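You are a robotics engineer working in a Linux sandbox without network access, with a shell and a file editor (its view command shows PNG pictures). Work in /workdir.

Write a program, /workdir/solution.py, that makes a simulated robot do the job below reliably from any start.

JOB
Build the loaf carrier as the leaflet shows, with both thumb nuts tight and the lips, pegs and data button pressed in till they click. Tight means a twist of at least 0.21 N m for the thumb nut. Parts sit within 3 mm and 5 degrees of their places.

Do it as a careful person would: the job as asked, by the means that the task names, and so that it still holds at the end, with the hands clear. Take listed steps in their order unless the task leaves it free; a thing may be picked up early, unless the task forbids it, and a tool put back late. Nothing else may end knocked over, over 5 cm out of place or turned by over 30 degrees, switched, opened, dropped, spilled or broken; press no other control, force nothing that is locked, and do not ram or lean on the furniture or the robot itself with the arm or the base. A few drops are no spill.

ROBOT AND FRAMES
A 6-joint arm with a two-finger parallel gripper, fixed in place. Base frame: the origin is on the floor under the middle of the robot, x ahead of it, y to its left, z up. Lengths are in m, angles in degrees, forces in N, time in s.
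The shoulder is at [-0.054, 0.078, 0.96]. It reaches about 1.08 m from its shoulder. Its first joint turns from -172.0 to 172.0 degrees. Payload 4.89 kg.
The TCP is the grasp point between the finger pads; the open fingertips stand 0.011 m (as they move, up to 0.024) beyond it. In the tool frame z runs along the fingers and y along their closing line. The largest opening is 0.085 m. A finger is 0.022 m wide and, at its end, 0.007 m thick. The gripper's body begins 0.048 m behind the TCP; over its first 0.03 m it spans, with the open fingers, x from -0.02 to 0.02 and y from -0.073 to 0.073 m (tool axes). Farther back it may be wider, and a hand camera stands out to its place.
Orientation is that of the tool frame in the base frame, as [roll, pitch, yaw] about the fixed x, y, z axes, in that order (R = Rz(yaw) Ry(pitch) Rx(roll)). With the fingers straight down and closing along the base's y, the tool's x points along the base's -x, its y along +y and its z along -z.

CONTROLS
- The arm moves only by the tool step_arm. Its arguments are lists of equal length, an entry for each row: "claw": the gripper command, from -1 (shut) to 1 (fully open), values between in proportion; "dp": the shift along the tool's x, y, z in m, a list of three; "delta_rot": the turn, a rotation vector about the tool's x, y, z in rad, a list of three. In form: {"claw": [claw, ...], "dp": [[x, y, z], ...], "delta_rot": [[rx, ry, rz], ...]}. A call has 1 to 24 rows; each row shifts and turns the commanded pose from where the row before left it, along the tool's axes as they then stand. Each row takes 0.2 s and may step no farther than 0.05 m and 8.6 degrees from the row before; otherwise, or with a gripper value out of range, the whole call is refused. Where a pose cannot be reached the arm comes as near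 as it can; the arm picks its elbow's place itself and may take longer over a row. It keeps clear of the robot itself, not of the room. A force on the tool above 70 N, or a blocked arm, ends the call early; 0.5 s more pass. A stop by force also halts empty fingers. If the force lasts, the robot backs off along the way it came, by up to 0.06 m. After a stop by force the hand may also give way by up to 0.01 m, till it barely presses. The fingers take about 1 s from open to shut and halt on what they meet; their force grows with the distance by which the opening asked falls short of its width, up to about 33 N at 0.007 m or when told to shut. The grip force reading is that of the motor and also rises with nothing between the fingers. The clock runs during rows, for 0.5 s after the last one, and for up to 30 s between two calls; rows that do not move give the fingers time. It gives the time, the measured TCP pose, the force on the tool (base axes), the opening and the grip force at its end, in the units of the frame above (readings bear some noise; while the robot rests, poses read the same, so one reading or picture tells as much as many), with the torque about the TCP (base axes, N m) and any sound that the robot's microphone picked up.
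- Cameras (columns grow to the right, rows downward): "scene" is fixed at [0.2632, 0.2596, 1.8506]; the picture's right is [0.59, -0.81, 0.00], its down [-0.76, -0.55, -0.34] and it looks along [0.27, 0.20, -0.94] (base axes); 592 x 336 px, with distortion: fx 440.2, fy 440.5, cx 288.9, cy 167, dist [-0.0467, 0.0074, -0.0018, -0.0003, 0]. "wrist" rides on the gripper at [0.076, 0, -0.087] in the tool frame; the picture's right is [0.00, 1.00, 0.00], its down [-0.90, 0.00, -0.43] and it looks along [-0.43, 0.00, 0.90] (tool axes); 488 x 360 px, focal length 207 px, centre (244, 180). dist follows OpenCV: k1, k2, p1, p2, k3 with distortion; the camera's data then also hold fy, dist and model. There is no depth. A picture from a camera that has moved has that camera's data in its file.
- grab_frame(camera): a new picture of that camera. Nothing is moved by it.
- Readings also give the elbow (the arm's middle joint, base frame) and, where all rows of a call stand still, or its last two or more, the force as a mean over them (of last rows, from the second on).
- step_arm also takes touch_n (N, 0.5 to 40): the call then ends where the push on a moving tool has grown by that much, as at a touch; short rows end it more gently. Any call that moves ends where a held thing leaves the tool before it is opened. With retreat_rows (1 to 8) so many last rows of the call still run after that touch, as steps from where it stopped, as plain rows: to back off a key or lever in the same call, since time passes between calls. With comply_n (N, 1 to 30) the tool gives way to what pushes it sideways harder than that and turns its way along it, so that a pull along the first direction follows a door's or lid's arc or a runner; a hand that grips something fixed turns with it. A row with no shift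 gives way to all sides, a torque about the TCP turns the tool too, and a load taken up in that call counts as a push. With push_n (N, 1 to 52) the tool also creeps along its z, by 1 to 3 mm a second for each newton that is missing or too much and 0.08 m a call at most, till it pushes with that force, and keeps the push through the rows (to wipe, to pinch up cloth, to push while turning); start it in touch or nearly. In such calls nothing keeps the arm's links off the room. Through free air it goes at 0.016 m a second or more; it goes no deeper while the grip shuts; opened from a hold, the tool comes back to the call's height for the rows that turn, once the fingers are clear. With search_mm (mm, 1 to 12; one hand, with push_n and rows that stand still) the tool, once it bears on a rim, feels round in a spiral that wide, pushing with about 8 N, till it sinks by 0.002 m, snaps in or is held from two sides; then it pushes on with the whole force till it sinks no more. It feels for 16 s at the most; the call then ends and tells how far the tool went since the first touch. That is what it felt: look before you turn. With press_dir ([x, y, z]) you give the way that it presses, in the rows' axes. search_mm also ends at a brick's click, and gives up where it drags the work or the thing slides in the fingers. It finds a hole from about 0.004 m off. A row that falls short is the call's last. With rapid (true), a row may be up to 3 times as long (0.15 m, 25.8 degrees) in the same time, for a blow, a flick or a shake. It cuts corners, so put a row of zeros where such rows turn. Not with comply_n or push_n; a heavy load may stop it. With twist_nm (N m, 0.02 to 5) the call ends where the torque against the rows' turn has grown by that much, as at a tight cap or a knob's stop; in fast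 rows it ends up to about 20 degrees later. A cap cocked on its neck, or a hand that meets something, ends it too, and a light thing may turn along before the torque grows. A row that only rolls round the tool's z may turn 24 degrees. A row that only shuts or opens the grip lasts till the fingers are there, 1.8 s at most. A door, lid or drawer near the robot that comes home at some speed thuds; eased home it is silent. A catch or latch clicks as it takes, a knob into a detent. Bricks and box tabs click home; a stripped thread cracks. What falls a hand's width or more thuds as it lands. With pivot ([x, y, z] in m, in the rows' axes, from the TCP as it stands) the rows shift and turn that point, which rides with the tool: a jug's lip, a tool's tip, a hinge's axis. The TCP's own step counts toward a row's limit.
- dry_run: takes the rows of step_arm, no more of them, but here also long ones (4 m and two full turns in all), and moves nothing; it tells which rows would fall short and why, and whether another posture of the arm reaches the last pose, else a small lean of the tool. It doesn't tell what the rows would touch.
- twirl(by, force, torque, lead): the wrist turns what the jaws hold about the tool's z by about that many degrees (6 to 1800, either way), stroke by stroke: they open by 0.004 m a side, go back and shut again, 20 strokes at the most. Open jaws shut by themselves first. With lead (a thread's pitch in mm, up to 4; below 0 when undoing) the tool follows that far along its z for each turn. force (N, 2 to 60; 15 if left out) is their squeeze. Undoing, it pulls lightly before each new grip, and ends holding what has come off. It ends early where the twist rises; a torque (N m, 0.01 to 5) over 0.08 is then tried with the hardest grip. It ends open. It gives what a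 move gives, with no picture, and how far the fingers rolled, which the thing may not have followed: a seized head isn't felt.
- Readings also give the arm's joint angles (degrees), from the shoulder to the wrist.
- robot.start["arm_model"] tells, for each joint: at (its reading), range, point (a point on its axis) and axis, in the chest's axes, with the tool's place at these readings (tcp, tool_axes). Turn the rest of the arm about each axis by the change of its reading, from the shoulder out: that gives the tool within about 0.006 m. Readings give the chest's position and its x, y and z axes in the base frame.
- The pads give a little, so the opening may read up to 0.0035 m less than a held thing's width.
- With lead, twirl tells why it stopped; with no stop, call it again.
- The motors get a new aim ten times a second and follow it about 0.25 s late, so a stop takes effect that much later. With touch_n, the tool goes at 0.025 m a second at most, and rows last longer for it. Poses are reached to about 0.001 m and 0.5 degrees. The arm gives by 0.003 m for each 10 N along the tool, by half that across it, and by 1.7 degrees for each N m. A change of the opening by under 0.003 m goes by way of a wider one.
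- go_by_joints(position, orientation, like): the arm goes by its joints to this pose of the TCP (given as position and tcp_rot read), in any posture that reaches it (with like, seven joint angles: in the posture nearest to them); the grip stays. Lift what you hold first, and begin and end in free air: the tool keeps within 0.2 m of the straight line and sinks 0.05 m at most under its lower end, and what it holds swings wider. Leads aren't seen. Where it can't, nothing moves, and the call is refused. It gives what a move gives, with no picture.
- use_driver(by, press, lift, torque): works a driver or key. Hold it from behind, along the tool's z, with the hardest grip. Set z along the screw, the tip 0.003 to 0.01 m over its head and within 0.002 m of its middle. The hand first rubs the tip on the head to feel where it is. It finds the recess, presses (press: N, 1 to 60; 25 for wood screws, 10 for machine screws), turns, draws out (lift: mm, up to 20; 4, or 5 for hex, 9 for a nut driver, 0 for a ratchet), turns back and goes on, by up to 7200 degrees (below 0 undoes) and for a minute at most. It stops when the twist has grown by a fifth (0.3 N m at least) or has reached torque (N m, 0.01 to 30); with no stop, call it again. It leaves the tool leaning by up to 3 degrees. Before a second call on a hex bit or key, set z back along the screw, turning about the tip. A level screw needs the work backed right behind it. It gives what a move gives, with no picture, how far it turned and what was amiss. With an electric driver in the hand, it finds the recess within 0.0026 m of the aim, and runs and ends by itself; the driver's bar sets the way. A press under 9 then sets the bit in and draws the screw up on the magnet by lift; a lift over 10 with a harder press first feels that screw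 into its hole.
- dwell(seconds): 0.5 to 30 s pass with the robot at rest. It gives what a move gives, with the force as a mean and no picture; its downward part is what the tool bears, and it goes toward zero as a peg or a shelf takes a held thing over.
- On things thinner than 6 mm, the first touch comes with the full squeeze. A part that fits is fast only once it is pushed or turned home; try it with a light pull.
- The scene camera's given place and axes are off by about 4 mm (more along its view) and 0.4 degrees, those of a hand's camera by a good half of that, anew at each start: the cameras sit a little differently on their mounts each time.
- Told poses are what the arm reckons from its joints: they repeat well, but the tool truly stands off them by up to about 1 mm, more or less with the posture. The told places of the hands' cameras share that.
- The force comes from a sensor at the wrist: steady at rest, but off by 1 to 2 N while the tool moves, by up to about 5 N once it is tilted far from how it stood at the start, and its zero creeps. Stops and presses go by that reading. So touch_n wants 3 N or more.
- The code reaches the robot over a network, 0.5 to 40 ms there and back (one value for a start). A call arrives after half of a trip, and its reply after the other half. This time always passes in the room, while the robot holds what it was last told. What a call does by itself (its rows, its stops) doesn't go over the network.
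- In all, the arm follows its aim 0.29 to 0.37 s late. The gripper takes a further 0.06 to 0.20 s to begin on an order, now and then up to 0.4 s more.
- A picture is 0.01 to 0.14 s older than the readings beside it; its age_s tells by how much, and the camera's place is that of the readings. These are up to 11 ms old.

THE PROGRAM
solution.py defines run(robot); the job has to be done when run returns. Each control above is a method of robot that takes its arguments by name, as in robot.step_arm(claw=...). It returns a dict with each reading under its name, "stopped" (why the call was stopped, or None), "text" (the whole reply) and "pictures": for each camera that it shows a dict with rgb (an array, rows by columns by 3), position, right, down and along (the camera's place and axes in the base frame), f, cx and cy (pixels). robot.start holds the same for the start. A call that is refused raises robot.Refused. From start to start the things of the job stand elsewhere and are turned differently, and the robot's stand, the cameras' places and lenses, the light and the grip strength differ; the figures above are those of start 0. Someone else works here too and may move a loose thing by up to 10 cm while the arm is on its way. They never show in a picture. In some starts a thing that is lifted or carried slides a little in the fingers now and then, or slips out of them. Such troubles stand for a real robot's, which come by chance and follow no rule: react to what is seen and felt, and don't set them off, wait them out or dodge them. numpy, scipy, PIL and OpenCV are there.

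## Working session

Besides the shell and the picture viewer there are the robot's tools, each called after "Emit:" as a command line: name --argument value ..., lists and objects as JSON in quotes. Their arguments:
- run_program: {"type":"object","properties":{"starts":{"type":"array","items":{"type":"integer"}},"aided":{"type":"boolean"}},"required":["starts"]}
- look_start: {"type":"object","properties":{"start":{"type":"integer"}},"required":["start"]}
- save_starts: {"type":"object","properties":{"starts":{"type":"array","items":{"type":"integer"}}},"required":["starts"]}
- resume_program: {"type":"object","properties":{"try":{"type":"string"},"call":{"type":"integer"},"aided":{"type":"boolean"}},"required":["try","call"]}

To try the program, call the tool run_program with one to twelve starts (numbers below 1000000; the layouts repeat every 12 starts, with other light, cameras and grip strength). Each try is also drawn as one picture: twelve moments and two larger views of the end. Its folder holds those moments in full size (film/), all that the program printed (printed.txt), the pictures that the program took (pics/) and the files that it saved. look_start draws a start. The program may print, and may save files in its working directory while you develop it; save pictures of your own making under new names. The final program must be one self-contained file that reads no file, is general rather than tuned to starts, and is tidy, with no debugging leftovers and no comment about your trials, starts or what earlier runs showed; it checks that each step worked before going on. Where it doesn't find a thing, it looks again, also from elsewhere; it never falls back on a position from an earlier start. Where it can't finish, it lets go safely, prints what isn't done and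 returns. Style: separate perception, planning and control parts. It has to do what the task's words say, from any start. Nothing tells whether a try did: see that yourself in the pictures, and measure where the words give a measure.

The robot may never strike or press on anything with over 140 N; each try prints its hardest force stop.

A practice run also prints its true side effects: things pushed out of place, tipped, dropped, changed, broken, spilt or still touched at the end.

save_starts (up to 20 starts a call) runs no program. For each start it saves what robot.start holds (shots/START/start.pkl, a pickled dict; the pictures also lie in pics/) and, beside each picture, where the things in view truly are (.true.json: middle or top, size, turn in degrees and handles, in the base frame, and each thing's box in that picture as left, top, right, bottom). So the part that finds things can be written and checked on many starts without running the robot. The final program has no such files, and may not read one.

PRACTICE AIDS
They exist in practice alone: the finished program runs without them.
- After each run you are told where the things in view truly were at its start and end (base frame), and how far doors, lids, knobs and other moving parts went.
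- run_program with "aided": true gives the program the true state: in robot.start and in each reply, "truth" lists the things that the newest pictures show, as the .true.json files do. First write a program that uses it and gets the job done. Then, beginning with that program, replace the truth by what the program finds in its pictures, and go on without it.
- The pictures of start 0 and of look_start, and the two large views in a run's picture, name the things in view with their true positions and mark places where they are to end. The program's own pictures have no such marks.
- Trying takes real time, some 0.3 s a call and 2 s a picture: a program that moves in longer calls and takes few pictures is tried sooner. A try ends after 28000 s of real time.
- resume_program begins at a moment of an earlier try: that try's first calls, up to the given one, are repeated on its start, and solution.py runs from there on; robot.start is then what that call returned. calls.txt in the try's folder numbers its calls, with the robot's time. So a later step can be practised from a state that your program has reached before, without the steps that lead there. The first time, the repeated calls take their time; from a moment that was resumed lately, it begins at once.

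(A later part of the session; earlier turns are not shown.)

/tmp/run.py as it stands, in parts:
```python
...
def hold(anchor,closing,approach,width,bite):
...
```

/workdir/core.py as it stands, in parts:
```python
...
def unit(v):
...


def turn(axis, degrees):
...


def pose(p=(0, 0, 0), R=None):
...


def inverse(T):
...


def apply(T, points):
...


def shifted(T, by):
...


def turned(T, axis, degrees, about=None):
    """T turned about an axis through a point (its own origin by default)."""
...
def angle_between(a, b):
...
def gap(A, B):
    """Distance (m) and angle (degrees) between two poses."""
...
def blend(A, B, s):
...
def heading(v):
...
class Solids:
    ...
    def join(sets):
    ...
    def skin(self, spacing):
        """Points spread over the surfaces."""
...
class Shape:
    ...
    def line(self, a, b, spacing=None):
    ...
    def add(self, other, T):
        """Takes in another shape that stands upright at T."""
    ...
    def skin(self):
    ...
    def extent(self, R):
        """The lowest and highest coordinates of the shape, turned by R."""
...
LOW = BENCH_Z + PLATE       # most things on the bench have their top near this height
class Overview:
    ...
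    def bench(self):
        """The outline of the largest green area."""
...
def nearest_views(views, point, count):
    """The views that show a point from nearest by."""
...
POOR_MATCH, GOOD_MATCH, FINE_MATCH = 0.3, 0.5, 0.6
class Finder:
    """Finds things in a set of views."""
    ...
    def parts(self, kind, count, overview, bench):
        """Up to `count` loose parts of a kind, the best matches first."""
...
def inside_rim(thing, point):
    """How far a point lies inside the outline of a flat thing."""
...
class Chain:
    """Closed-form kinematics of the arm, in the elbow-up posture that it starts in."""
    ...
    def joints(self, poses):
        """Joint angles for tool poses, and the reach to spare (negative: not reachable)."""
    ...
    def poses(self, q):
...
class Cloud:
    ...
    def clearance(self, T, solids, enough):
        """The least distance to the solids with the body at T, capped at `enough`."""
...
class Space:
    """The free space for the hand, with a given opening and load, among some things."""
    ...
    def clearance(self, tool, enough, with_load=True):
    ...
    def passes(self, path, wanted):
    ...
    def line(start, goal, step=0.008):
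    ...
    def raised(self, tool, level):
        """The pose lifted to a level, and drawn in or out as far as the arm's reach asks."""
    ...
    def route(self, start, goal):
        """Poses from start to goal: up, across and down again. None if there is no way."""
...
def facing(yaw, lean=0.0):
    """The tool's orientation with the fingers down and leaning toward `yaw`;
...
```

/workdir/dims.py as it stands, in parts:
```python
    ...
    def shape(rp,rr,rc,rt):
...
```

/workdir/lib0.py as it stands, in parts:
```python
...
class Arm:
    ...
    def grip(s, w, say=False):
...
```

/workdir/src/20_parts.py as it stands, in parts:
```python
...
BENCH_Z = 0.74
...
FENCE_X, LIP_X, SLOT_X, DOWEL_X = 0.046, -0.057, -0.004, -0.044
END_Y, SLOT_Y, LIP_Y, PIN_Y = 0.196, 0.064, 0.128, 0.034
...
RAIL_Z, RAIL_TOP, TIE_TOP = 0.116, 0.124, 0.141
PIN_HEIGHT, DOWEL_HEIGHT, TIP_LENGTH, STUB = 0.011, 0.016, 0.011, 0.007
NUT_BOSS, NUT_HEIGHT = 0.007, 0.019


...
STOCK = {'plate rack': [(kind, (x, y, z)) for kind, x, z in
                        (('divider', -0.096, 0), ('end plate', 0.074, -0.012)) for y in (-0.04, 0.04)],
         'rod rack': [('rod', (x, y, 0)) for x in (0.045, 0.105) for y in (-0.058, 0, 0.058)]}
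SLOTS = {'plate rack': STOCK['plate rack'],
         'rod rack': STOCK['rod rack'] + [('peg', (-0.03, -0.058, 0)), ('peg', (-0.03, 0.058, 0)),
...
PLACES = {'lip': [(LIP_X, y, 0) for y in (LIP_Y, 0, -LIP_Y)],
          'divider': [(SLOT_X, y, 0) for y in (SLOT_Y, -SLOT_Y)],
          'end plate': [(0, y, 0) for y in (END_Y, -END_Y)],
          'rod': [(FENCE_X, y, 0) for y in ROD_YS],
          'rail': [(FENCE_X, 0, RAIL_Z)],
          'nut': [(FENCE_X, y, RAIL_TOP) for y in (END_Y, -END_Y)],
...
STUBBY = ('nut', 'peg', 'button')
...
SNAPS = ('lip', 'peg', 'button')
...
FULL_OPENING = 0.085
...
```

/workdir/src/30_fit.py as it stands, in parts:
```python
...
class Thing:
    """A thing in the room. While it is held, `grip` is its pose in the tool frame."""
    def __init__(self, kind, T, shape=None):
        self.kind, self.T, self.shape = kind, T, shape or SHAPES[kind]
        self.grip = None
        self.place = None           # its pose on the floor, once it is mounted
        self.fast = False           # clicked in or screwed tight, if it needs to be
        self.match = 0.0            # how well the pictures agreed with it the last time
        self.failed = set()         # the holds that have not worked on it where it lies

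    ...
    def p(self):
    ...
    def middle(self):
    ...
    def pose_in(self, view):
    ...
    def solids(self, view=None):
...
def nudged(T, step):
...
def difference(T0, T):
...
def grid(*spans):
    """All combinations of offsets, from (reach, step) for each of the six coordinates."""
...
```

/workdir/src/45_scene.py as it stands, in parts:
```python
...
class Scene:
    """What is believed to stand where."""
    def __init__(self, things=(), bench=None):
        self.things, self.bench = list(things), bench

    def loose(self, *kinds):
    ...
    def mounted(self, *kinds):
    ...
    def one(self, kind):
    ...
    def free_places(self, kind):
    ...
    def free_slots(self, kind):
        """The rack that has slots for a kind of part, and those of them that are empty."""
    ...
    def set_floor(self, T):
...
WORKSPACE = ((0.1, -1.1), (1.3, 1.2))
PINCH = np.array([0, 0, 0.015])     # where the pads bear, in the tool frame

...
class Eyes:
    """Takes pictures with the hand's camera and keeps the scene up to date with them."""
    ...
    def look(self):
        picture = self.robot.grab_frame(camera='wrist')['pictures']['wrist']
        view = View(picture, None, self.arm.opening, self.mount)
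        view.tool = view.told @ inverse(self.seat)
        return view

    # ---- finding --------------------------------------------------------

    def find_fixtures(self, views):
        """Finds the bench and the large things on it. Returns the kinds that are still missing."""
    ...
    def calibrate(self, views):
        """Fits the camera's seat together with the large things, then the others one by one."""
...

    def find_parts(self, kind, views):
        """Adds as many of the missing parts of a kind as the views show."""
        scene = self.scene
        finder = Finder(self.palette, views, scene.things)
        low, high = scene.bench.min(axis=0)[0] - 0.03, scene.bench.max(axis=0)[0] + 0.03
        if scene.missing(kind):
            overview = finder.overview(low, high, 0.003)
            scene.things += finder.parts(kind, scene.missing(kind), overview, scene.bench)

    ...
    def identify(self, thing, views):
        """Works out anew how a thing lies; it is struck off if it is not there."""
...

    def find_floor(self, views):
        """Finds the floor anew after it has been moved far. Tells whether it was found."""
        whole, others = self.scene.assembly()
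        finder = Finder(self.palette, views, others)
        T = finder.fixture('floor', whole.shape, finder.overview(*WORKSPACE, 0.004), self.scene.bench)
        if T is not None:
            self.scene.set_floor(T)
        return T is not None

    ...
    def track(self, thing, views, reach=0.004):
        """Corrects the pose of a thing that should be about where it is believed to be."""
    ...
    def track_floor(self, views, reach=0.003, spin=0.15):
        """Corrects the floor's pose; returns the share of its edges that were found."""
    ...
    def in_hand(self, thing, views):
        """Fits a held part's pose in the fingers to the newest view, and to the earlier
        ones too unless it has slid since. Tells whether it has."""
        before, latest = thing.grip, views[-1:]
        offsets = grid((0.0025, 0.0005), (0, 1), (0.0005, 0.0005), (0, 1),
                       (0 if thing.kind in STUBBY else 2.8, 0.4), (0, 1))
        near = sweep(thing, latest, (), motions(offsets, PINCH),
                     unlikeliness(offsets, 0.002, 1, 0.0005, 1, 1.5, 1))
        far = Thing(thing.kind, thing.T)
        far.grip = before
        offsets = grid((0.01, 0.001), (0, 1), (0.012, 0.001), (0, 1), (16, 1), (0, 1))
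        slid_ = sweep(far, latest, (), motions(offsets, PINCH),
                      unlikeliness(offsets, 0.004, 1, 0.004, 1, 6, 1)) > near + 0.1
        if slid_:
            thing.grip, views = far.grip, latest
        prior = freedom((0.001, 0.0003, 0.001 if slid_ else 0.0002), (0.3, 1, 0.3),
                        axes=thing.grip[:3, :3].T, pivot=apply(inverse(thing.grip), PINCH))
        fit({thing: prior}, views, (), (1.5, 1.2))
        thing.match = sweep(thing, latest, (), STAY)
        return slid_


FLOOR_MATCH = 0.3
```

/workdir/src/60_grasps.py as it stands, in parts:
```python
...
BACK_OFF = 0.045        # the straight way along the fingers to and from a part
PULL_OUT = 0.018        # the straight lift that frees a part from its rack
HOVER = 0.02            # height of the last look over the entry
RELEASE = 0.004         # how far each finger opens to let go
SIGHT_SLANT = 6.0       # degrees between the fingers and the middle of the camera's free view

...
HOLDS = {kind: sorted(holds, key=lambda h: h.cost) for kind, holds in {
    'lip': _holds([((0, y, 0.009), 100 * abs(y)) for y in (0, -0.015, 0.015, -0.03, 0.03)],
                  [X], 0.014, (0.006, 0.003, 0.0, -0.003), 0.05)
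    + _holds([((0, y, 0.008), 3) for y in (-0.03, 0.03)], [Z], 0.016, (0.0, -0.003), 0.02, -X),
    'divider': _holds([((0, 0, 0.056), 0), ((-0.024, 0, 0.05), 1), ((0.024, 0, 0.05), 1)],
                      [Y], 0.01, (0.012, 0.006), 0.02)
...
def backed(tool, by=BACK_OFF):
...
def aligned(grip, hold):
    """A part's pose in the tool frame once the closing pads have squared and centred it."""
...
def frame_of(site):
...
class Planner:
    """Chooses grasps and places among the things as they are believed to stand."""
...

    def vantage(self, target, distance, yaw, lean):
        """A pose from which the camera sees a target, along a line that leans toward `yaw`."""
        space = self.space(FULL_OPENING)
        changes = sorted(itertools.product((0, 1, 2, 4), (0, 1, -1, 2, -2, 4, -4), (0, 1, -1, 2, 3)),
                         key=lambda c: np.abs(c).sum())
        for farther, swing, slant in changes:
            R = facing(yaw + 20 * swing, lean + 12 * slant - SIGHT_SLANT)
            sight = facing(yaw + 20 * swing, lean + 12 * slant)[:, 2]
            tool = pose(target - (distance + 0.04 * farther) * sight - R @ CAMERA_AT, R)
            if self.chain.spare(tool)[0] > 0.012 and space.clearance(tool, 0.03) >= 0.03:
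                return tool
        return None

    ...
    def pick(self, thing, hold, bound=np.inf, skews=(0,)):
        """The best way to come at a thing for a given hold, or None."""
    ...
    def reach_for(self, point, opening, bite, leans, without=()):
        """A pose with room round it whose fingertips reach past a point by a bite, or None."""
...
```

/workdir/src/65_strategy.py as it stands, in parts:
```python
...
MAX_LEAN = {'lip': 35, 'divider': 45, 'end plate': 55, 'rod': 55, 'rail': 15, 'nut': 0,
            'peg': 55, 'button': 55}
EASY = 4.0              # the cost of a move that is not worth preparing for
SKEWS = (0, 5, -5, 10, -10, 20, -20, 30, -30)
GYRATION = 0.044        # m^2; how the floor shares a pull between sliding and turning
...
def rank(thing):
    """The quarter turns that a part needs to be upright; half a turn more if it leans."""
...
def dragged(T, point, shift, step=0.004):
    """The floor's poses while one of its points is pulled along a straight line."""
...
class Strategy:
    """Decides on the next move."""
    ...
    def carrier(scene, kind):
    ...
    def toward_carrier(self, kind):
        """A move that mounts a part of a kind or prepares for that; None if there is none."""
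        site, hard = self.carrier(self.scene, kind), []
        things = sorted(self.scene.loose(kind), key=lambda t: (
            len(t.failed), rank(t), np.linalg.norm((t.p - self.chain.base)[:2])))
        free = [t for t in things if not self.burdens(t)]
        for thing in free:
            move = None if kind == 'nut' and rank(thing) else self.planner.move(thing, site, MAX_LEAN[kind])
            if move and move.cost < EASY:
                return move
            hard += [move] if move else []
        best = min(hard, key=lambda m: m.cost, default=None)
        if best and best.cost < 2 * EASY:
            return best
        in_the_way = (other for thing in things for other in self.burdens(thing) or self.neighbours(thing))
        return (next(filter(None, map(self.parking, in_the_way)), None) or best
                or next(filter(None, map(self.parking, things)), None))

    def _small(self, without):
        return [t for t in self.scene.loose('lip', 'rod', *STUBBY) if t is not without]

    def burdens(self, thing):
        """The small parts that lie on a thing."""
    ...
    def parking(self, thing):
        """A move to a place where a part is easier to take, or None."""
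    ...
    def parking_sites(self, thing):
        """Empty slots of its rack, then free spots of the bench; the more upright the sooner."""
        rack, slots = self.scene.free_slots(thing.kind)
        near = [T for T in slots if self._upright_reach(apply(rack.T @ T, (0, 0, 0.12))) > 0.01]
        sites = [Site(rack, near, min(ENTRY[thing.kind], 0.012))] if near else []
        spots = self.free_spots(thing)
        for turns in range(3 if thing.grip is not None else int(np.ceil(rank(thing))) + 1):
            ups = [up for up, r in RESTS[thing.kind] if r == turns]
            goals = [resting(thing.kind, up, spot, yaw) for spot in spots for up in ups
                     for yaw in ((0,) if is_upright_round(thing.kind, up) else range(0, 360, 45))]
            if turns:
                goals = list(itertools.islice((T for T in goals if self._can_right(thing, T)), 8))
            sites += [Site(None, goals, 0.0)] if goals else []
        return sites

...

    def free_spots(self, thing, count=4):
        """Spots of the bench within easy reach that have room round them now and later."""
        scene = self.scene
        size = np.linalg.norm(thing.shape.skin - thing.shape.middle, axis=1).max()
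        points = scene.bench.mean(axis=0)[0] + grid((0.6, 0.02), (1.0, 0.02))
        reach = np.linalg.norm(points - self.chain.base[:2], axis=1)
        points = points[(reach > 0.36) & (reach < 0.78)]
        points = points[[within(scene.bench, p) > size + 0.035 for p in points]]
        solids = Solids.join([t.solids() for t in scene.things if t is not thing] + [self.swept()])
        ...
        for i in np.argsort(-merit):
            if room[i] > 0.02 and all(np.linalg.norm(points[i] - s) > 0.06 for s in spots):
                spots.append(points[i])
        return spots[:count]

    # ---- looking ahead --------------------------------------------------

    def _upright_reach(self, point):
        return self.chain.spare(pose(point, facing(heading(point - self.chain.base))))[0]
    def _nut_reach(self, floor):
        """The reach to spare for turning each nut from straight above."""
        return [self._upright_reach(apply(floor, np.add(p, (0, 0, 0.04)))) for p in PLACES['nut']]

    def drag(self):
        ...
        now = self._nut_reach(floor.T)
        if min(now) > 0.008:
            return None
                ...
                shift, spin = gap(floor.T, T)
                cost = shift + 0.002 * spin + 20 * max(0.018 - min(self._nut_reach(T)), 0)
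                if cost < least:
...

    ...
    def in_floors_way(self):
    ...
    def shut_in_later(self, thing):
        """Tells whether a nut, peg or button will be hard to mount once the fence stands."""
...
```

```bash
cd /workdir; cat > src/70_arm.py <<'EOF'
# ======================================================================
# Control, part 1: the arm
# ======================================================================

class Trouble(Exception):
    """A step has not gone as planned; `where` is a point that is worth another look."""

    def __init__(self, what, where=None):
        super().__init__(what)
        self.where = where


class Arm:
    """Turns poses into rows, and keeps track of the pose that the arm has been told."""

    def __init__(self, robot):
        self.robot = robot
        self.heard = ''
        self.held = None            # the width of what the fingers should be holding
        self._read(robot.start)
        self.aim = self.tool
        self.order_opening(self.opening)

    def order_opening(self, opening):
        """Sets the opening that goes with the next rows."""
        self.claw = float(np.clip(2 * opening / FULL_OPENING - 1, -1, 1))

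    def _read(self, reply):
        R = Rotation.from_euler('xyz', reply['tcp_rot'], degrees=True).as_matrix()
        self.tool = pose(reply['position'], R)
        self.force, self.torque = np.array(reply['force']), np.array(reply['torque'])
        self.opening = reply['width']
        self.heard += f" {reply.get('heard', '')}"
        return reply.get('stopped') or ('out of reach' if 'out of reach' in reply['text'] else None)

    def _rows(self, poses):
        steps = np.array([difference(a, b) for a, b in zip([self.aim] + poses, poses)])
        return {'claw': [self.claw] * len(poses), 'dp': steps[:, :3].tolist(),
                'delta_rot': steps[:, 3:].tolist()}

    def _thinned(self, path, stride):
        """As few poses of a dense path as the rows allow, with a gentle start and end."""
        rows, last = [], self.aim
        for i, T in enumerate(path):
            to_go = gap(T, path[-1])[0]
            limit = min(stride, 0.012 * (len(rows) + 1), 0.012 + 0.5 * to_go)
            ahead = gap(last, path[i + 1]) if i + 1 < len(path) else (np.inf, np.inf)
            if ahead[0] > limit or ahead[1] > 8.4:
                rows.append(T)
                last = T
        return rows

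    def run(self, poses, **options):
        """Runs one row per pose. Returns why the arm stopped early, or None."""
        for i in range(0, len(poses), 24):
            chunk = poses[i:i + 24]
            stop = self._read(self.robot.step_arm(**self._rows(chunk), **options))
            if stop and "on the row's line" in stop:
                way = chunk[-1][:3, 3] - self.aim[:3, 3]
                share = (self.tool[:3, 3] - self.aim[:3, 3]) @ way / max(way @ way, 1e-8)
                self.aim = blend(self.aim, chunk[-1], share)
            else:
                self.aim = self.tool if stop or 'push_n' in options else chunk[-1]
            if self.held and self.opening < self.held - 0.003:
                raise Trouble('a part has slipped in the fingers', self.tool[:3, 3])
            if stop:
                return stop
        return None

    def follow(self, path):
        rows = self._thinned(path, 0.045)
        return self.run(rows + rows[-1:] * 2)

    def straight(self, goal, step=0.01, rest=0, **options):
        distance, angle = gap(self.aim, goal)
        count = int(max(distance / step, angle / 8)) + 1
        rows = [blend(self.aim, goal, s) for s in np.linspace(0, 1, count + 1)[1:]]
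        return self.run(rows + rows[-1:] * rest, **options)

    def level_with(self, z):
        return shifted(self.aim, (z - self.aim[2, 3]) * Z)

    def resync(self):
        """At rest in free air the tool stands where it has been told to."""
        distance, angle = gap(self.aim, self.tool)
        if distance > 0.002 or angle > 1.0:
            self.aim = self.tool

    def settle(self, goal):
        """Goes to a pose close by and corrects the aim once, as the joints stick a little."""
        self.straight(goal, rest=1)
        distance, angle = gap(self.tool, goal)
        if distance > 0.0005 or angle > 0.25:
            self.straight(nudged(self.aim, 0.8 * difference(self.tool, goal)), rest=1)

    def set_opening(self, opening):
        self.held = None
        self.order_opening(opening)
        self.run([self.aim])

    def twirl(self, degrees, torque):
        """Turns a nut. Tells whether the twist has risen to the torque."""
        stop = self._read(self.robot.twirl(by=degrees, lead=PITCH * np.sign(degrees), torque=torque))
        self.aim = self.tool
        self.order_opening(self.opening)
        return bool(stop) and 'rose to the torque' in stop


EOF
cat > src/75_hand.py <<'EOF'
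# ======================================================================
# Control, part 2: fitting a held part by feel
# ======================================================================

INSIDE = 0.004          # a part that has come this near to its seat has found its hole
GIVE = 3000.0           # N/m along the tool; twice that across it
PROBES = {'peg': (7, 20), 'button': (7, 20), 'rail': (8, 14, 20)}
ON_THREAD = 0.0105      # a nut that stands lower than this is past the end of its rod
RAIL_BLOCKED = 0.33     # N m about the TCP when one end of the rail bears on a tie rod


def pecks(pitch, count):
    """Offsets on a honeycomb, nearest first; the first coordinate is the less certain one."""
    points = [(i + j / 2, 0.866 * j) for i in range(-5, 6) for j in range(-3, 4)]
    return pitch * np.array(sorted(points, key=lambda p: np.hypot(p[0] / 1.5, p[1]))[:count])


class Fitter:
    """Brings a held part down to its seat; `seat` is the tool's pose once it is there."""

    def __init__(self, arm, thing, seat, entry):
        self.arm, self.thing, self.seat, self.entry = arm, thing, seat, entry
        self.goal = seat @ thing.grip
        self.free = arm.force

    @property
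    def height(self):
        return self.arm.tool[2, 3] - self.seat[2, 3]

    def lower(self, height, force, step=0.002):
        """Goes down to a height over the seat, or till it pushes with a force."""
        return self.arm.straight(self.arm.level_with(self.seat[2, 3] + height), step, touch_n=force)

    def push(self, height, forces):
        """Pushes down with rising forces, giving way sideways. Tells whether it got to a height."""
        for force in forces:
            self.lower(height - 0.003 - force / GIVE, force)
            if self.height < height + INSIDE:
                return True
            self.give_way()
        return False

    def give_way(self):
        sideways = (self.arm.force - self.free) * (1, 1, 0)
        if np.linalg.norm(sideways) > 3:
            self.arm.straight(shifted(self.arm.aim, sideways / (2 * GIVE)))

    def around(self, pitch, count):
        """Poses round the present one, on a level."""
        closing = unit(self.arm.aim[:3, 1] * (1, 1, 0))
        return [shifted(self.arm.aim, a * np.cross(closing, Z) + b * closing)
                for a, b in pecks(pitch, count)]

    def feel(self, starts, attempt):
        """Makes an attempt from one pose after the other, till one of them works."""
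        arm = self.arm
        for i, start in enumerate(starts):
            if i:
                arm.straight(arm.level_with(start[2, 3]), 0.006)
                arm.straight(start)
            if attempt(i):
                return
        raise Trouble(f'the {self.thing.kind} does not go in', self.goal[:3, 3])

    def line_up(self, tool):
        self.arm.settle(tool)
        self.free = self.arm.force

    def set_down(self):
        """Stands the part on a flat surface."""
        self.arm.straight(shifted(self.seat, 0.01 * Z))
        self.lower(-0.012, 4)
        if self.height > 0.008:
            raise Trouble('something is in the way', self.goal[:3, 3])

    def insert(self):
        kind = self.thing.kind
        if kind == 'rail':
            self.thread_rail()
        else:
            self.line_up(shifted(self.seat, (self.entry + 0.004) * Z))
        forces = PROBES.get(kind, (7, 10))
        if kind == 'nut':
            self.feel(self.around(0.0012, 9), lambda _: self.roll_on())
        elif self.entry == TIE_TOP:
            self.thread_plate(forces)
        else:
            self.feel(self.around(0.0016, 7 if kind == 'rail' else 13), lambda _: self.push(0, forces))

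    def click(self):
        """Presses ever harder till the part clicks. Tells whether it has."""
        for force in (15, 25, 33):
            if 'snap' not in self.arm.heard:
                self.lower(-0.003 - force / GIVE, force)
        return 'snap' in self.arm.heard

    def roll_on(self):
        """Rolls a nut, pushing lightly, till it sinks to where the thread takes it."""
        arm = self.arm
        self.lower(0.003, 4)
        axis = apply(arm.aim, self.thing.grip[:3, 3])
        arm.run([turned(arm.aim, Z, -8 * k, axis) for k in range(1, 12)], push_n=5)
        return self.height < ON_THREAD

    def thread_plate(self, forces):
        """Puts an end plate over its tie rod, slides it down and swings it on to the dowel."""
        arm = self.arm
        self.feel(self.around(0.0012, 13), lambda _: self.push(self.entry - 0.011, forces))
        for force in (8, 11, 14, 18):
            if not self.lower(DOWEL_HEIGHT + 0.004, force, 0.005):
                break
            self.give_way()
        else:
            raise Trouble('the end plate jams on its tie rod', self.goal[:3, 3])
        rod = apply(self.goal, (FENCE_X, 0, 0))
        self.feel([turned(arm.aim, Z, swing, rod) for swing in (0, 0.8, -0.8, 1.6, -1.6, 2.6, -2.6)],
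                  lambda _: self.push(0, forces))

    def thread_rail(self):
        """Puts the rail over the tie rods, one end after the other. An end that bears on
        its rod shows as a torque, long before the force is large enough to be felt."""
        arm, across, along = self.arm, self.goal[:3, 0], self.goal[:3, 1]
        end = apply(self.goal, (0, END_Y, 0))

        def slanted(tool, drop):
            return turned(tool, across, np.degrees(drop / (2 * END_Y)), apply(tool, inverse(self.seat)[:3] @ np.r_[end, 1]))

        def sinks(pose_at):
            free, start = arm.torque @ across, arm.aim
            for depth in (0.003, 0.005, 0.007, 0.009):
                arm.run([pose_at(start, depth)])
                if abs(arm.torque @ across - free) > RAIL_BLOCKED:
                    return False
            return True

        self.line_up(slanted(shifted(self.seat, (self.entry + 0.003) * Z), -0.009))
        self.feel([shifted(arm.aim, a * across + b * along) for a, b in pecks(0.0009, 23)],
                  lambda _: sinks(lambda tool, depth: shifted(tool, -depth * Z)))
        self.feel([shifted(turned(arm.aim, Z, np.degrees(a / (2 * END_Y)), end), 0.4 * b * along)
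                   for a, b in pecks(0.0009, 23)], lambda _: sinks(slanted))


# ======================================================================
# Control, part 3: taking, carrying and fastening parts
# ======================================================================

SEATED = 0.002
TIGHT = 0.3             # N m
NUT_OPENING = 0.048


class Hand:
    """Moves about the scene and works on it, checking each step."""

    def __init__(self, arm, eyes, planner, scene):
        self.arm, self.eyes, self.planner, self.scene = arm, eyes, planner, scene
        self.load = self.site = None
        self.views, self.tries = [], 0

    def space(self, opening=None):
        return self.planner.space(self.arm.opening if opening is None else opening, self.load)

    def go(self, goal, opening=None):
        """Goes to a pose round all that is known, opening or shutting empty fingers meanwhile."""
        arm, space = self.arm, self.space(opening)
        if opening is not None and space.clearance(arm.aim, 0.005) < 0.004:
            self.rise()
        path = space.route(arm.aim, goal)
        if path is None:
            self.rise()
            path = space.route(arm.aim, goal)
        if path is None:
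            raise Trouble('there is no free way')
        if opening is not None:
            arm.order_opening(opening)
        if arm.follow(path):
            raise Trouble('the arm was stopped on its way', arm.tool[:3, 3])
        arm.resync()

    def rise(self, by=0.05):
        goal = self.space().raised(self.arm.aim, self.arm.aim[2, 3] + by)
        if goal is not None:
            self.arm.straight(goal, 0.012)

    def back_off(self):
        self.arm.aim = self.arm.tool
        self.arm.straight(backed(self.arm.aim), 0.012, rest=2)

    def close_on(self, tool, width, name):
        """Comes in along the fingers and shuts them on something of a given width."""
        arm, opening = self.arm, self.arm.opening
        arm.straight(backed(tool, 0.034))
        arm.straight(tool, 0.005, touch_n=8)
        fault = 'out of reach or blocked' if gap(arm.tool, tool)[0] > 0.003 else None
        if not fault:
            arm.set_opening(0.0)
            fault = None if -0.004 < arm.opening - width[0] < width[1] else 'not between the fingers'
        if fault:
            arm.set_opening(opening)
            self.back_off()
            raise Trouble(f'the {name} is {fault}', tool[:3, 3])

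    # ---- carrying -------------------------------------------------------

    def carry(self, move):
        self.take(move.thing, move.pick, move.hold)
        self.deliver(move.site)

    def take(self, thing, pick, hold):
        arm, eyes = self.arm, self.eyes
        thing.T = thing.T @ pick.spin
        relative = inverse(thing.T) @ pick.tool
        self.go(backed(pick.tool), pick.opening)
        if eyes.track(thing, [eyes.look()]) < thing.doubt:
            thing.doubt *= 0.7
            raise Trouble(f'the {thing.kind} does not look as expected', thing.middle)
        thing.failed.add(id(hold))
        skew = np.linalg.norm(np.cross(relative[:3, 1], (inverse(pick.spin @ inverse(pick.spin)) @ hold.tool)[:3, 1]))
        self.close_on(thing.T @ relative, (hold.width, 0.003 + 0.035 * skew), thing.kind)
        thing.grip = aligned(inverse(arm.tool) @ thing.T, hold)
        self.load, self.tries, arm.held = thing, 0, min(hold.width, arm.opening)
        arm.straight(shifted(arm.aim, PULL_OUT * Z), 0.006, rest=2)
        self.views = [eyes.look()]
        eyes.in_hand(thing, self.views)

    def deliver(self, site):
        """Puts the held part on one of a site's goals and lets it go."""
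        arm, thing, self.site = self.arm, self.load, site
        drop = self.hover(site)
        goal = frame_of(site) @ drop.goal @ drop.spin
        fitter = Fitter(arm, thing, goal @ inverse(thing.grip), site.entry)
        mounting, arm.heard, clicked = site.base is self.scene.floor, '', False
        try:
            fitter.insert() if site.entry else fitter.set_down()
            if mounting and thing.kind in SNAPS:
                clicked = fitter.click()
                if not clicked and not self.tries and fitter.height < 0.001:
                    raise Trouble(f'the {thing.kind} does not click', goal[:3, 3])
        except Trouble:
            arm.held = None
            arm.straight(arm.level_with(fitter.seat[2, 3] + site.entry + HOVER), 0.008)
            raise
        self.let_go(goal)
        if mounting:
            self.scene.mount(thing, drop.goal, clicked)
        if mounting and thing.kind == 'nut':
            return self.tighten(thing)
        self.back_off()
        if mounting:
            self.check_seat(thing)
        elif self.eyes.track(thing, [self.eyes.look()]) < GOOD_MATCH:
            raise Trouble(f'the {thing.kind} has not stayed as it was put', thing.middle)

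    def hover(self, site):
        """Holds the part over its goal, and looks at both till they are as expected."""
        thing, eyes = self.load, self.eyes
        for _ in range(4):
            drop = self.planner.drop(thing, thing.grip, self.arm.opening, site)
            if drop is None:
                raise Trouble(f'the {thing.kind} cannot be put down as it is held')

            def over():
                seat = frame_of(site) @ drop.goal @ drop.spin @ inverse(thing.grip)
                return shifted(seat, (site.entry + HOVER) * Z)

            self.go(over())
            self.views.append(eyes.look())
            if eyes.in_hand(thing, self.views[-3:]):
                del self.views[:-1]
            if site.base is self.scene.floor:
                self.check_floor(self.views[-1])
            distance, angle = gap(over(), self.arm.tool)
            if distance < 0.006 and angle < 3:
                return drop
        raise Trouble(f'the {thing.kind} keeps moving in the fingers')

    def let_go(self, at):
        self.arm.set_opening(self.arm.opening + 2 * RELEASE)
        self.arm.aim = self.arm.tool
        self.load.T, self.load.grip, self.load.failed = at, None, set()
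        self.load = None

    def put_down(self, point):
        """Lowers the part as it is held over a point of the bench, and lets go at the touch."""
        arm, thing = self.arm, self.load
        R = turn(Z, heading(point - self.planner.chain.base[:2]) - heading(-arm.aim[:3, 0]))
        R = R @ arm.aim[:3, :3]
        low = thing.shape.extent(R @ thing.grip[:3, :3])[0][2] + (R @ thing.grip[:3, 3])[2]
        self.go(pose((*point, BENCH_Z + 0.06 - min(low, -0.03)), R))
        arm.straight(arm.level_with(BENCH_Z), 0.004, touch_n=4)
        self.let_go(arm.tool @ thing.grip)
        self.back_off()
        raise Trouble(f'the {thing.kind} has been put down unsteadily', thing.middle)

    def take_stock(self):
        """After a setback: finds out whether the part is still held, and strikes it off if not."""
        arm = self.arm
        if self.load:
            arm.held = None
            arm.run([arm.aim] * 3)
            if arm.opening > 0.004:
                arm.held = arm.opening
            else:
                self.scene.things.remove(self.load)
                self.load = None
        arm.resync()

    # ---- checking and fastening -----------------------------------------

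    def check_floor(self, view):
        if self.eyes.track_floor([view]) < FLOOR_MATCH:
            raise Trouble('the floor is not where it was', self.scene.floor.p)

    def height_of(self, thing):
        """How far a mounted part stands over its seat."""
        view = self.eyes.look()
        self.check_floor(view)
        height = self.eyes.height(thing, [view])
        if height is None:
            raise Trouble(f'the {thing.kind} is not seen in its place', thing.middle)
        return height

    def check_seat(self, thing):
        if self.height_of(thing) > SEATED and thing.kind not in SNAPS:
            thing.fast = False

    def fasten(self, thing):
        if thing.kind == 'nut':
            above = self.planner.over_nut(shifted(thing.T, 0.007 * Z))
            self.go(backed(above), NUT_OPENING)
            self.tighten(thing)
        else:
            self.press(thing)

    def press(self, thing):
        """Presses a part home with the shut fingertips. If it will not go, it counts as loose."""
        arm = self.arm
        top = apply(thing.T, (0, 0, thing.shape.skin[:, 2].max()))
        tool = self.planner.reach_for(top + 0.008 * Z, 0.0, 0.0, (0, 15, 30), without=[thing])
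        if tool is None:
            raise Trouble(f'the {thing.kind} cannot be pressed')
        self.go(shifted(tool, 0.03 * Z), 0.0)
        arm.heard, force = '', 38 if thing.kind in SNAPS else 12
        arm.straight(shifted(tool, -(0.011 + force / GIVE) * Z), 0.003, touch_n=force)
        arm.straight(shifted(tool, 0.04 * Z), rest=2)
        height = self.height_of(thing)
        thing.fast = 'snap' in arm.heard or height < (SEATED / 2 if thing.kind in SNAPS else SEATED)
        if not thing.fast:
            thing.place, thing.T = None, shifted(thing.T, height * Z)

    def tighten(self, nut):
        """Screws a nut down from its rod's end till the twist rises and it sits on the rail."""
        arm, tight = self.arm, False
        arm.set_opening(NUT_OPENING)
        try:
            for _ in range(8):
                height = self.height_of(nut)
                if tight and height < SEATED:
                    nut.fast = True
                    return
                tool = self.planner.over_nut(shifted(nut.T, height * Z), heading(-arm.aim[:3, 0]))
                if gap(arm.tool, tool)[0] > 0.01 and arm.straight(backed(tool, 0.004), 0.005, touch_n=8):
                    break
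                arm.settle(tool)
                if tight:
                    arm.twirl(-270, 2 * TIGHT)
                tight = arm.twirl(1800, TIGHT)
            raise Trouble('the nut does not get tight', nut.middle)
        finally:
            last_joint = np.degrees(self.planner.chain.joints(arm.aim)[0][0, 5])
            arm.straight(turned(backed(arm.aim), Z, 0.15 * last_joint), rest=1)

    def pull_floor(self, drag):
        """Takes the floor by a tie rod and slides it over the bench."""
        arm, floor = self.arm, self.scene.floor
        tool = self.planner.pull(self.scene, drag.rod, drag.shift)
        if tool is None:
            raise Trouble('the tie rod cannot be taken')
        relative = inverse(floor.T) @ tool
        self.go(backed(tool), ROD_OPENING)
        self.check_floor(self.eyes.look())
        self.close_on(floor.T @ relative, (0.008, 0.003), 'tie rod')
        before = arm.tool[:3, 3]
        arm.straight(shifted(arm.aim, drag.shift), 0.004, touch_n=35)
        *_, after = dragged(floor.T, drag.rod, (arm.tool[:3, 3] - before) * (1, 1, 0))
        self.scene.set_floor(after)
        arm.set_opening(ROD_OPENING)
        self.back_off()


EOF
cat > src/80_job.py <<'EOF'
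# ======================================================================
# Control, part 4: looking round
# ======================================================================

HIGH = 1.15             # the hand is above everything on the bench at this height

# Views as (x, y) from the floor's middle, distance, yaw and lean.
TOUR = [(-0.08, -0.5, 0.3, -90, 0), (-0.16, -0.4, 0.3, 0, 0), (0.1, -0.36, 0.32, 0, 5),
        (-0.03, -0.17, 0.25, -90, 0), (-0.16, -0.13, 0.25, 0, 0), (-0.06, -0.08, 0.22, 170, 0),
        (-0.06, 0.08, 0.22, 150, 15), (-0.03, 0.17, 0.25, 90, 10), (-0.01, 0, 0.22, 0, 40),
        (0.1, 0.1, 0.3, 0, 15), (-0.16, 0.14, 0.25, 0, 0), (-0.13, 0.42, 0.32, 30, 15)]
FLOOR_VIEWS = [(0, 0.12, 0.27, 0, 25), (0, -0.12, 0.27, 0, 25), (0, 0, 0.33, 0, 0)]


class Scout:
    """Takes the camera to where it can see what is needed."""

    def __init__(self, hand):
        self.hand, self.eyes, self.scene = hand, hand.eyes, hand.scene
        self.planner, self.rounds = hand.planner, itertools.count()

    def views(self, stations):
        """Pictures from (target, distance, yaw, lean), in the order that suits the arm."""
        hand, here = self.hand, self.hand.arm.aim[:3, 3]
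        if np.linalg.norm(stations[-1][0] - here) < np.linalg.norm(stations[0][0] - here):
            stations = stations[::-1]
        opening, views = None if hand.load else FULL_OPENING, []
        for station in stations:
            space = hand.space(opening)
            tool = self.planner.vantage(space, *station)
            if tool is not None and space.route(hand.arm.aim, tool):
                hand.go(tool, opening)
                views.append(self.eyes.look())
        return views

    def from_above(self, swing=0):
        return self.views([(turn(Z, a + swing / 4) @ (0.74, 0, BENCH_Z), 0.52, a + 90 - swing, 0)
                           for a in (-22, 3, 28, 53)])

    def round_floor(self, stations, swing=0):
        T = self.scene.floor.T
        return self.views([(apply(T, (x, y, 0)), distance, heading(T[:3, 0]) + yaw + swing, lean)
                           for x, y, distance, yaw, lean in stations])

    def close_by(self, point):
        outward = heading(point - self.planner.chain.base) + 25 * (next(self.rounds) % 3 - 1)
        return self.views([(point, 0.3, outward - 70, 0), (point, 0.19, outward, 20),
                           (point, 0.19, outward + 80, 15)])

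    def survey(self):
        """Finds the large things, the camera's seat and then the small parts."""
        hand, eyes = self.hand, self.eyes
        first = [eyes.look()]
        hand.arm.straight(hand.arm.level_with(max(HIGH, hand.arm.aim[2, 3])), 0.03)
        views = []
        for swing in (0, 45, -45):
            views += self.from_above(swing)
            missing = eyes.find_fixtures(views)
            if not missing:
                break
        if set(missing) - {'leaflet'}:
            raise Trouble(f'not found: {", ".join(missing)}')
        views += first + self.round_floor(TOUR)
        eyes.calibrate(views)
        self.make_sure(eyes.find_missing(views))

    def make_sure(self, things):
        """Takes a closer look at those parts that were not seen well or lie askew."""
        for thing in things:
            if thing in self.scene.things and (thing.match < GOOD_MATCH or rank(thing) % 1):
                self.eyes.reconsider(thing, self.close_by(thing.middle))

    def search(self):
        """Looks all over the bench for missing parts, from other sides each time."""
        swing = (0, 50, -50)[next(self.rounds) % 3]
        self.make_sure(self.eyes.find_missing(self.round_floor(TOUR, swing) + self.from_above(swing)))

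    def locate_floor(self):
        eyes = self.eyes
        views = self.round_floor(FLOOR_VIEWS)
        match, T = eyes.track_floor(views, 0.012, 3), self.scene.floor.T
        if match < GOOD_MATCH and eyes.find_floor(views + self.from_above()):
            views = self.round_floor(FLOOR_VIEWS)
            if eyes.track_floor(views, 0.006, 1.5) < match:
                self.scene.set_floor(T)
        return views

    def review(self, point):
        """Looks again at everything round a point where something went wrong."""
        point = np.array([point[0], point[1], min(point[2], LOW + 0.02)])
        near_floor = inside_rim(self.scene.floor, point[:2]) > -0.05
        views = (self.locate_floor() if near_floor else []) + self.close_by(point)
        for thing in list(self.scene.things):
            if (thing.kind in PLACES and thing.grip is None
                    and thing.solids().distance([point])[0] < (0.1 if thing.place is None else 0.03)):
                self.eyes.reconsider(thing, views)
        self.make_sure(self.eyes.find_missing(views, 0.42))

    def inspect_carrier(self):
        """Checks that all mounted parts are still in their seats."""
        views = self.locate_floor()
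        for thing in self.scene.mounted():
            height = self.eyes.height(thing, nearest_views(views, thing.middle, 3))
            if height is None or height > SEATED:
                self.eyes.reconsider(thing, views + self.close_by(thing.middle))


# ======================================================================
# The job
# ======================================================================

class Job:
    """Builds the carrier in the leaflet's order and sorts out what goes wrong."""

    def __init__(self, robot):
        self.scene, self.arm = Scene(), Arm(robot)
        self.planner = Planner(Chain(robot.start), self.scene.things)
        self.strategy = Strategy(self.planner, self.scene)
        self.hand = Hand(self.arm, Eyes(robot, self.arm, self.scene), self.planner, self.scene)
        self.scout = Scout(self.hand)

    def build(self):
        kinds = list(PLACES)
        self.scout.survey()
        self.mount(kinds[:1])
        self.persist(self.bring_floor_near, 6)
        for thing in self.scene.loose(*STUBBY):
            self.persist(lambda: self.bring_out(thing), 2)
        self.mount(kinds[:kinds.index('rail')], inspect=True)
        self.mount(kinds[:kinds.index('nut')])
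        self.persist(self.bring_floor_near, 6)
        self.mount(kinds, inspect=True)

    def mount(self, kinds, inspect=False):
        """Gets all parts of some kinds mounted and fast, in their order."""
        for kind in kinds:
            if not self.persist(lambda: self.advance(kind), 2 * len(PLACES[kind]) + 12):
                raise Trouble(f'giving up on the {kind}')
        if inspect:
            self.persist(lambda: self.scout.inspect_carrier() or True, 2)
            self.mount(kinds)

    def persist(self, step, limit):
        """Repeats a step till it reports that all is done. Tells whether it has."""
        trouble = None
        for _ in range(limit):
            try:
                if trouble or self.hand.load:
                    self.recover(trouble and trouble.where)
                trouble = None
                if step():
                    return True
            except Trouble as setback:
                print(f'Setback: {setback}.')
                trouble = setback
        return False

    def recover(self, where):
        hand = self.hand
        hand.take_stock()
        if where is not None:
            self.scout.review(where)
        if hand.load:
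            hand.tries += 1
            self.unload([hand.site] if hand.site and hand.tries == 1 else [])

    def unload(self, sites):
        """Takes the held part to the first site that will do, or else sets it aside."""
        hand, thing = self.hand, self.hand.load
        sites = sites + self.strategy.parking_sites(thing)[max(hand.tries - 2, 0):]
        for site in sites:
            if self.planner.drop(thing, thing.grip, self.arm.opening, site):
                return hand.deliver(site)
        hand.put_down(self.strategy.emptiest_spot(thing))

    # ---- steps: each does one thing, or tells that nothing is left to do ----

    def advance(self, kind):
        scene = self.scene
        unfastened = [t for t in scene.mounted(kind) if not t.fast]
        if unfastened:
            self.hand.fasten(unfastened[0])
        elif not scene.free_places(kind):
            return True
        elif scene.missing(kind):
            self.scout.search()
        else:
            move = self.strategy.toward_carrier(kind)
            if move is None:
                for thing in scene.loose(kind):
                    thing.failed.clear()
                raise Trouble(f'no way to take a {kind}', scene.one(kind).middle)
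            self.hand.carry(move)
        return False

    def bring_floor_near(self):
        drag = self.strategy.drag()
        if drag is None:
            return True
        move = next(filter(None, map(self.strategy.parking, self.strategy.in_floors_way())), None)
        if move:
            self.hand.carry(move)
        else:
            self.hand.pull_floor(drag)
            self.scout.locate_floor()
        return False

    def bring_out(self, thing):
        """Moves a small part aside now if the carrier would be in the way of it later."""
        if thing in self.scene.things and self.strategy.shut_in_later(thing):
            move = self.strategy.parking(thing)
            if move:
                self.hand.carry(move)
        return True

    def finish(self):
        """Lets go of whatever is still held, takes the hand clear and reports."""
        hand = self.hand
        if hand.load:
            hand.site = None
            self.persist(lambda: True, 4)
        if hand.load:
            self.arm.held = None
            self.arm.straight(self.arm.level_with(BENCH_Z), 0.004, touch_n=4)
            hand.let_go(self.arm.tool @ hand.load.grip)
            hand.back_off()
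        hand.rise(max(HIGH - self.arm.aim[2, 3], 0.0))
        undone = {kind: len(places) - sum(t.fast for t in self.scene.mounted(kind))
                  for kind, places in PLACES.items()}
        left = ', '.join(f'{count} x {kind}' for kind, count in undone.items() if count)
        print(f'Not mounted and fast: {left}.' if left else 'The loaf carrier is built.')


EOF
cat > src/90_run.py <<'EOF'
def run(robot):
    job = Job(robot)
    try:
        job.build()
    except (Trouble, robot.Refused) as trouble:
        print(f'Stopping: {trouble}.')
    finally:
        job.finish()
EOF
python - <<'EOF'
import re
def sub(f,a,b,n=1):
    s=open(f).read(); assert a in s,(f,a); open(f,'w').write(s.replace(a,b,n))
sub('src/20_parts.py',"NUT_BOSS, NUT_HEIGHT = 0.007, 0.019","NUT_BOSS, NUT_HEIGHT = 0.007, 0.019\nPITCH = 1.25                        # mm")
sub('src/20_parts.py',"SLOTS = {'plate rack': STOCK['plate rack'],","SLOTS = {'plate rack': STOCK['plate rack'] + [('end plate', (-0.078, 0, 0))],")
sub('src/30_fit.py',"        self.failed = set() ","        self.doubt = 0.4            # a poorer match than this calls for a closer look\n        self.failed = set() ")
# tidy the two awkward lines
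sub('src/75_hand.py',"""        def slanted(tool, drop):
            return turned(tool, across, np.degrees(drop / (2 * END_Y)), apply(tool, inverse(self.seat)[:3] @ np.r_[end, 1]))
""","""        def slanted(tool, drop):
            return turned(tool, across, np.degrees(drop / (2 * END_Y)), end + self.entry * Z)
""")
sub('src/75_hand.py',"""        skew = np.linalg.norm(np.cross(relative[:3, 1], (inverse(pick.spin @ inverse(pick.spin)) @ hold.tool)[:3, 1]))
        self.close_on(thing.T @ relative, (hold.width, 0.003 + 0.035 * skew), thing.kind)
""","""        skew = angle_between(relative[:3, 1], hold.tool[:3, 1])
        self.close_on(thing.T @ relative, hold.width, thing.kind, 0.003 + 0.0006 * skew)
""")
sub('src/75_hand.py',"def close_on(self, tool, width, name):","def close_on(self, tool, width, name, slack=0.003):")
sub('src/75_hand.py',"-0.004 < arm.opening - width[0] < width[1]","-0.004 < arm.opening - width < slack")
sub('src/75_hand.py',"(0.008, 0.003), 'tie rod')","0.008, 'tie rod')")
sub('src/75_hand.py',"        self.load, self.tries, arm.held = thing, 0, min(hold.width, arm.opening)","        self.load, self.site, self.tries = thing, None, 0\n        arm.held = min(hold.width, arm.opening)")
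sub('src/75_hand.py',"""            if attempt(i):""","""            if attempt():""")
s=open('src/75_hand.py').read().replace('lambda _: self.roll_on()','self.roll_on').replace('lambda _:','lambda:'); open('src/75_hand.py','w').write(s)
# planner
sub('src/60_grasps.py',"def vantage(self, target, distance, yaw, lean):","def vantage(self, space, target, distance, yaw, lean):")
sub('src/60_grasps.py',"        space = self.space(FULL_OPENING)\n        changes","        changes")
sub('src/60_grasps.py',"SIGHT_SLANT = 6.0 ","ROD_OPENING = 0.03      # the opening with which a tie rod is approached\nSIGHT_SLANT = 6.0 ")
s=open('src/60_grasps.py').read().rstrip('\n')+'''

    def pull(self, scene, rod, shift):
        """A pose that takes the floor by a tie rod, as low as there is room for the pull."""
        beside = self.space(ROD_OPENING, without=[scene.floor] + scene.mounted())
        for height, lean in itertools.product((0.03, 0.06, 0.134), (0, 15, 30, 45)):
            tool = self.reach_for(apply(scene.floor.T, rod + height * Z), ROD_OPENING, 0.008, [lean])
            if tool is not None and beside.passes(Space.line(tool, shifted(tool, shift)), 0.004):
                return tool
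        return None

    def over_nut(self, T, yaw=None):
        """The pose that turns a nut at T."""
        yaw = heading(T[:3, 3] - self.chain.base) if yaw is None else yaw
        return pose(apply(T, HOLDS['nut'][0].tool[:3, 3]), facing(yaw))


'''
open('src/60_grasps.py','w').write(s)
# strategy
f='src/65_strategy.py'
sub(f,"SKEWS = (0, 5, -5, 10, -10, 20, -20, 30, -30)","SKEWS = (0, 5, -5, 10, -10, 15, -15, 20, -20, 30, -30)")
sub(f,"""        things = sorted(self.scene.loose(kind), key=lambda t: (
            len(t.failed), rank(t), np.linalg.norm((t.p - self.chain.base)[:2])))
        free = [t for t in things if not self.burdens(t)]
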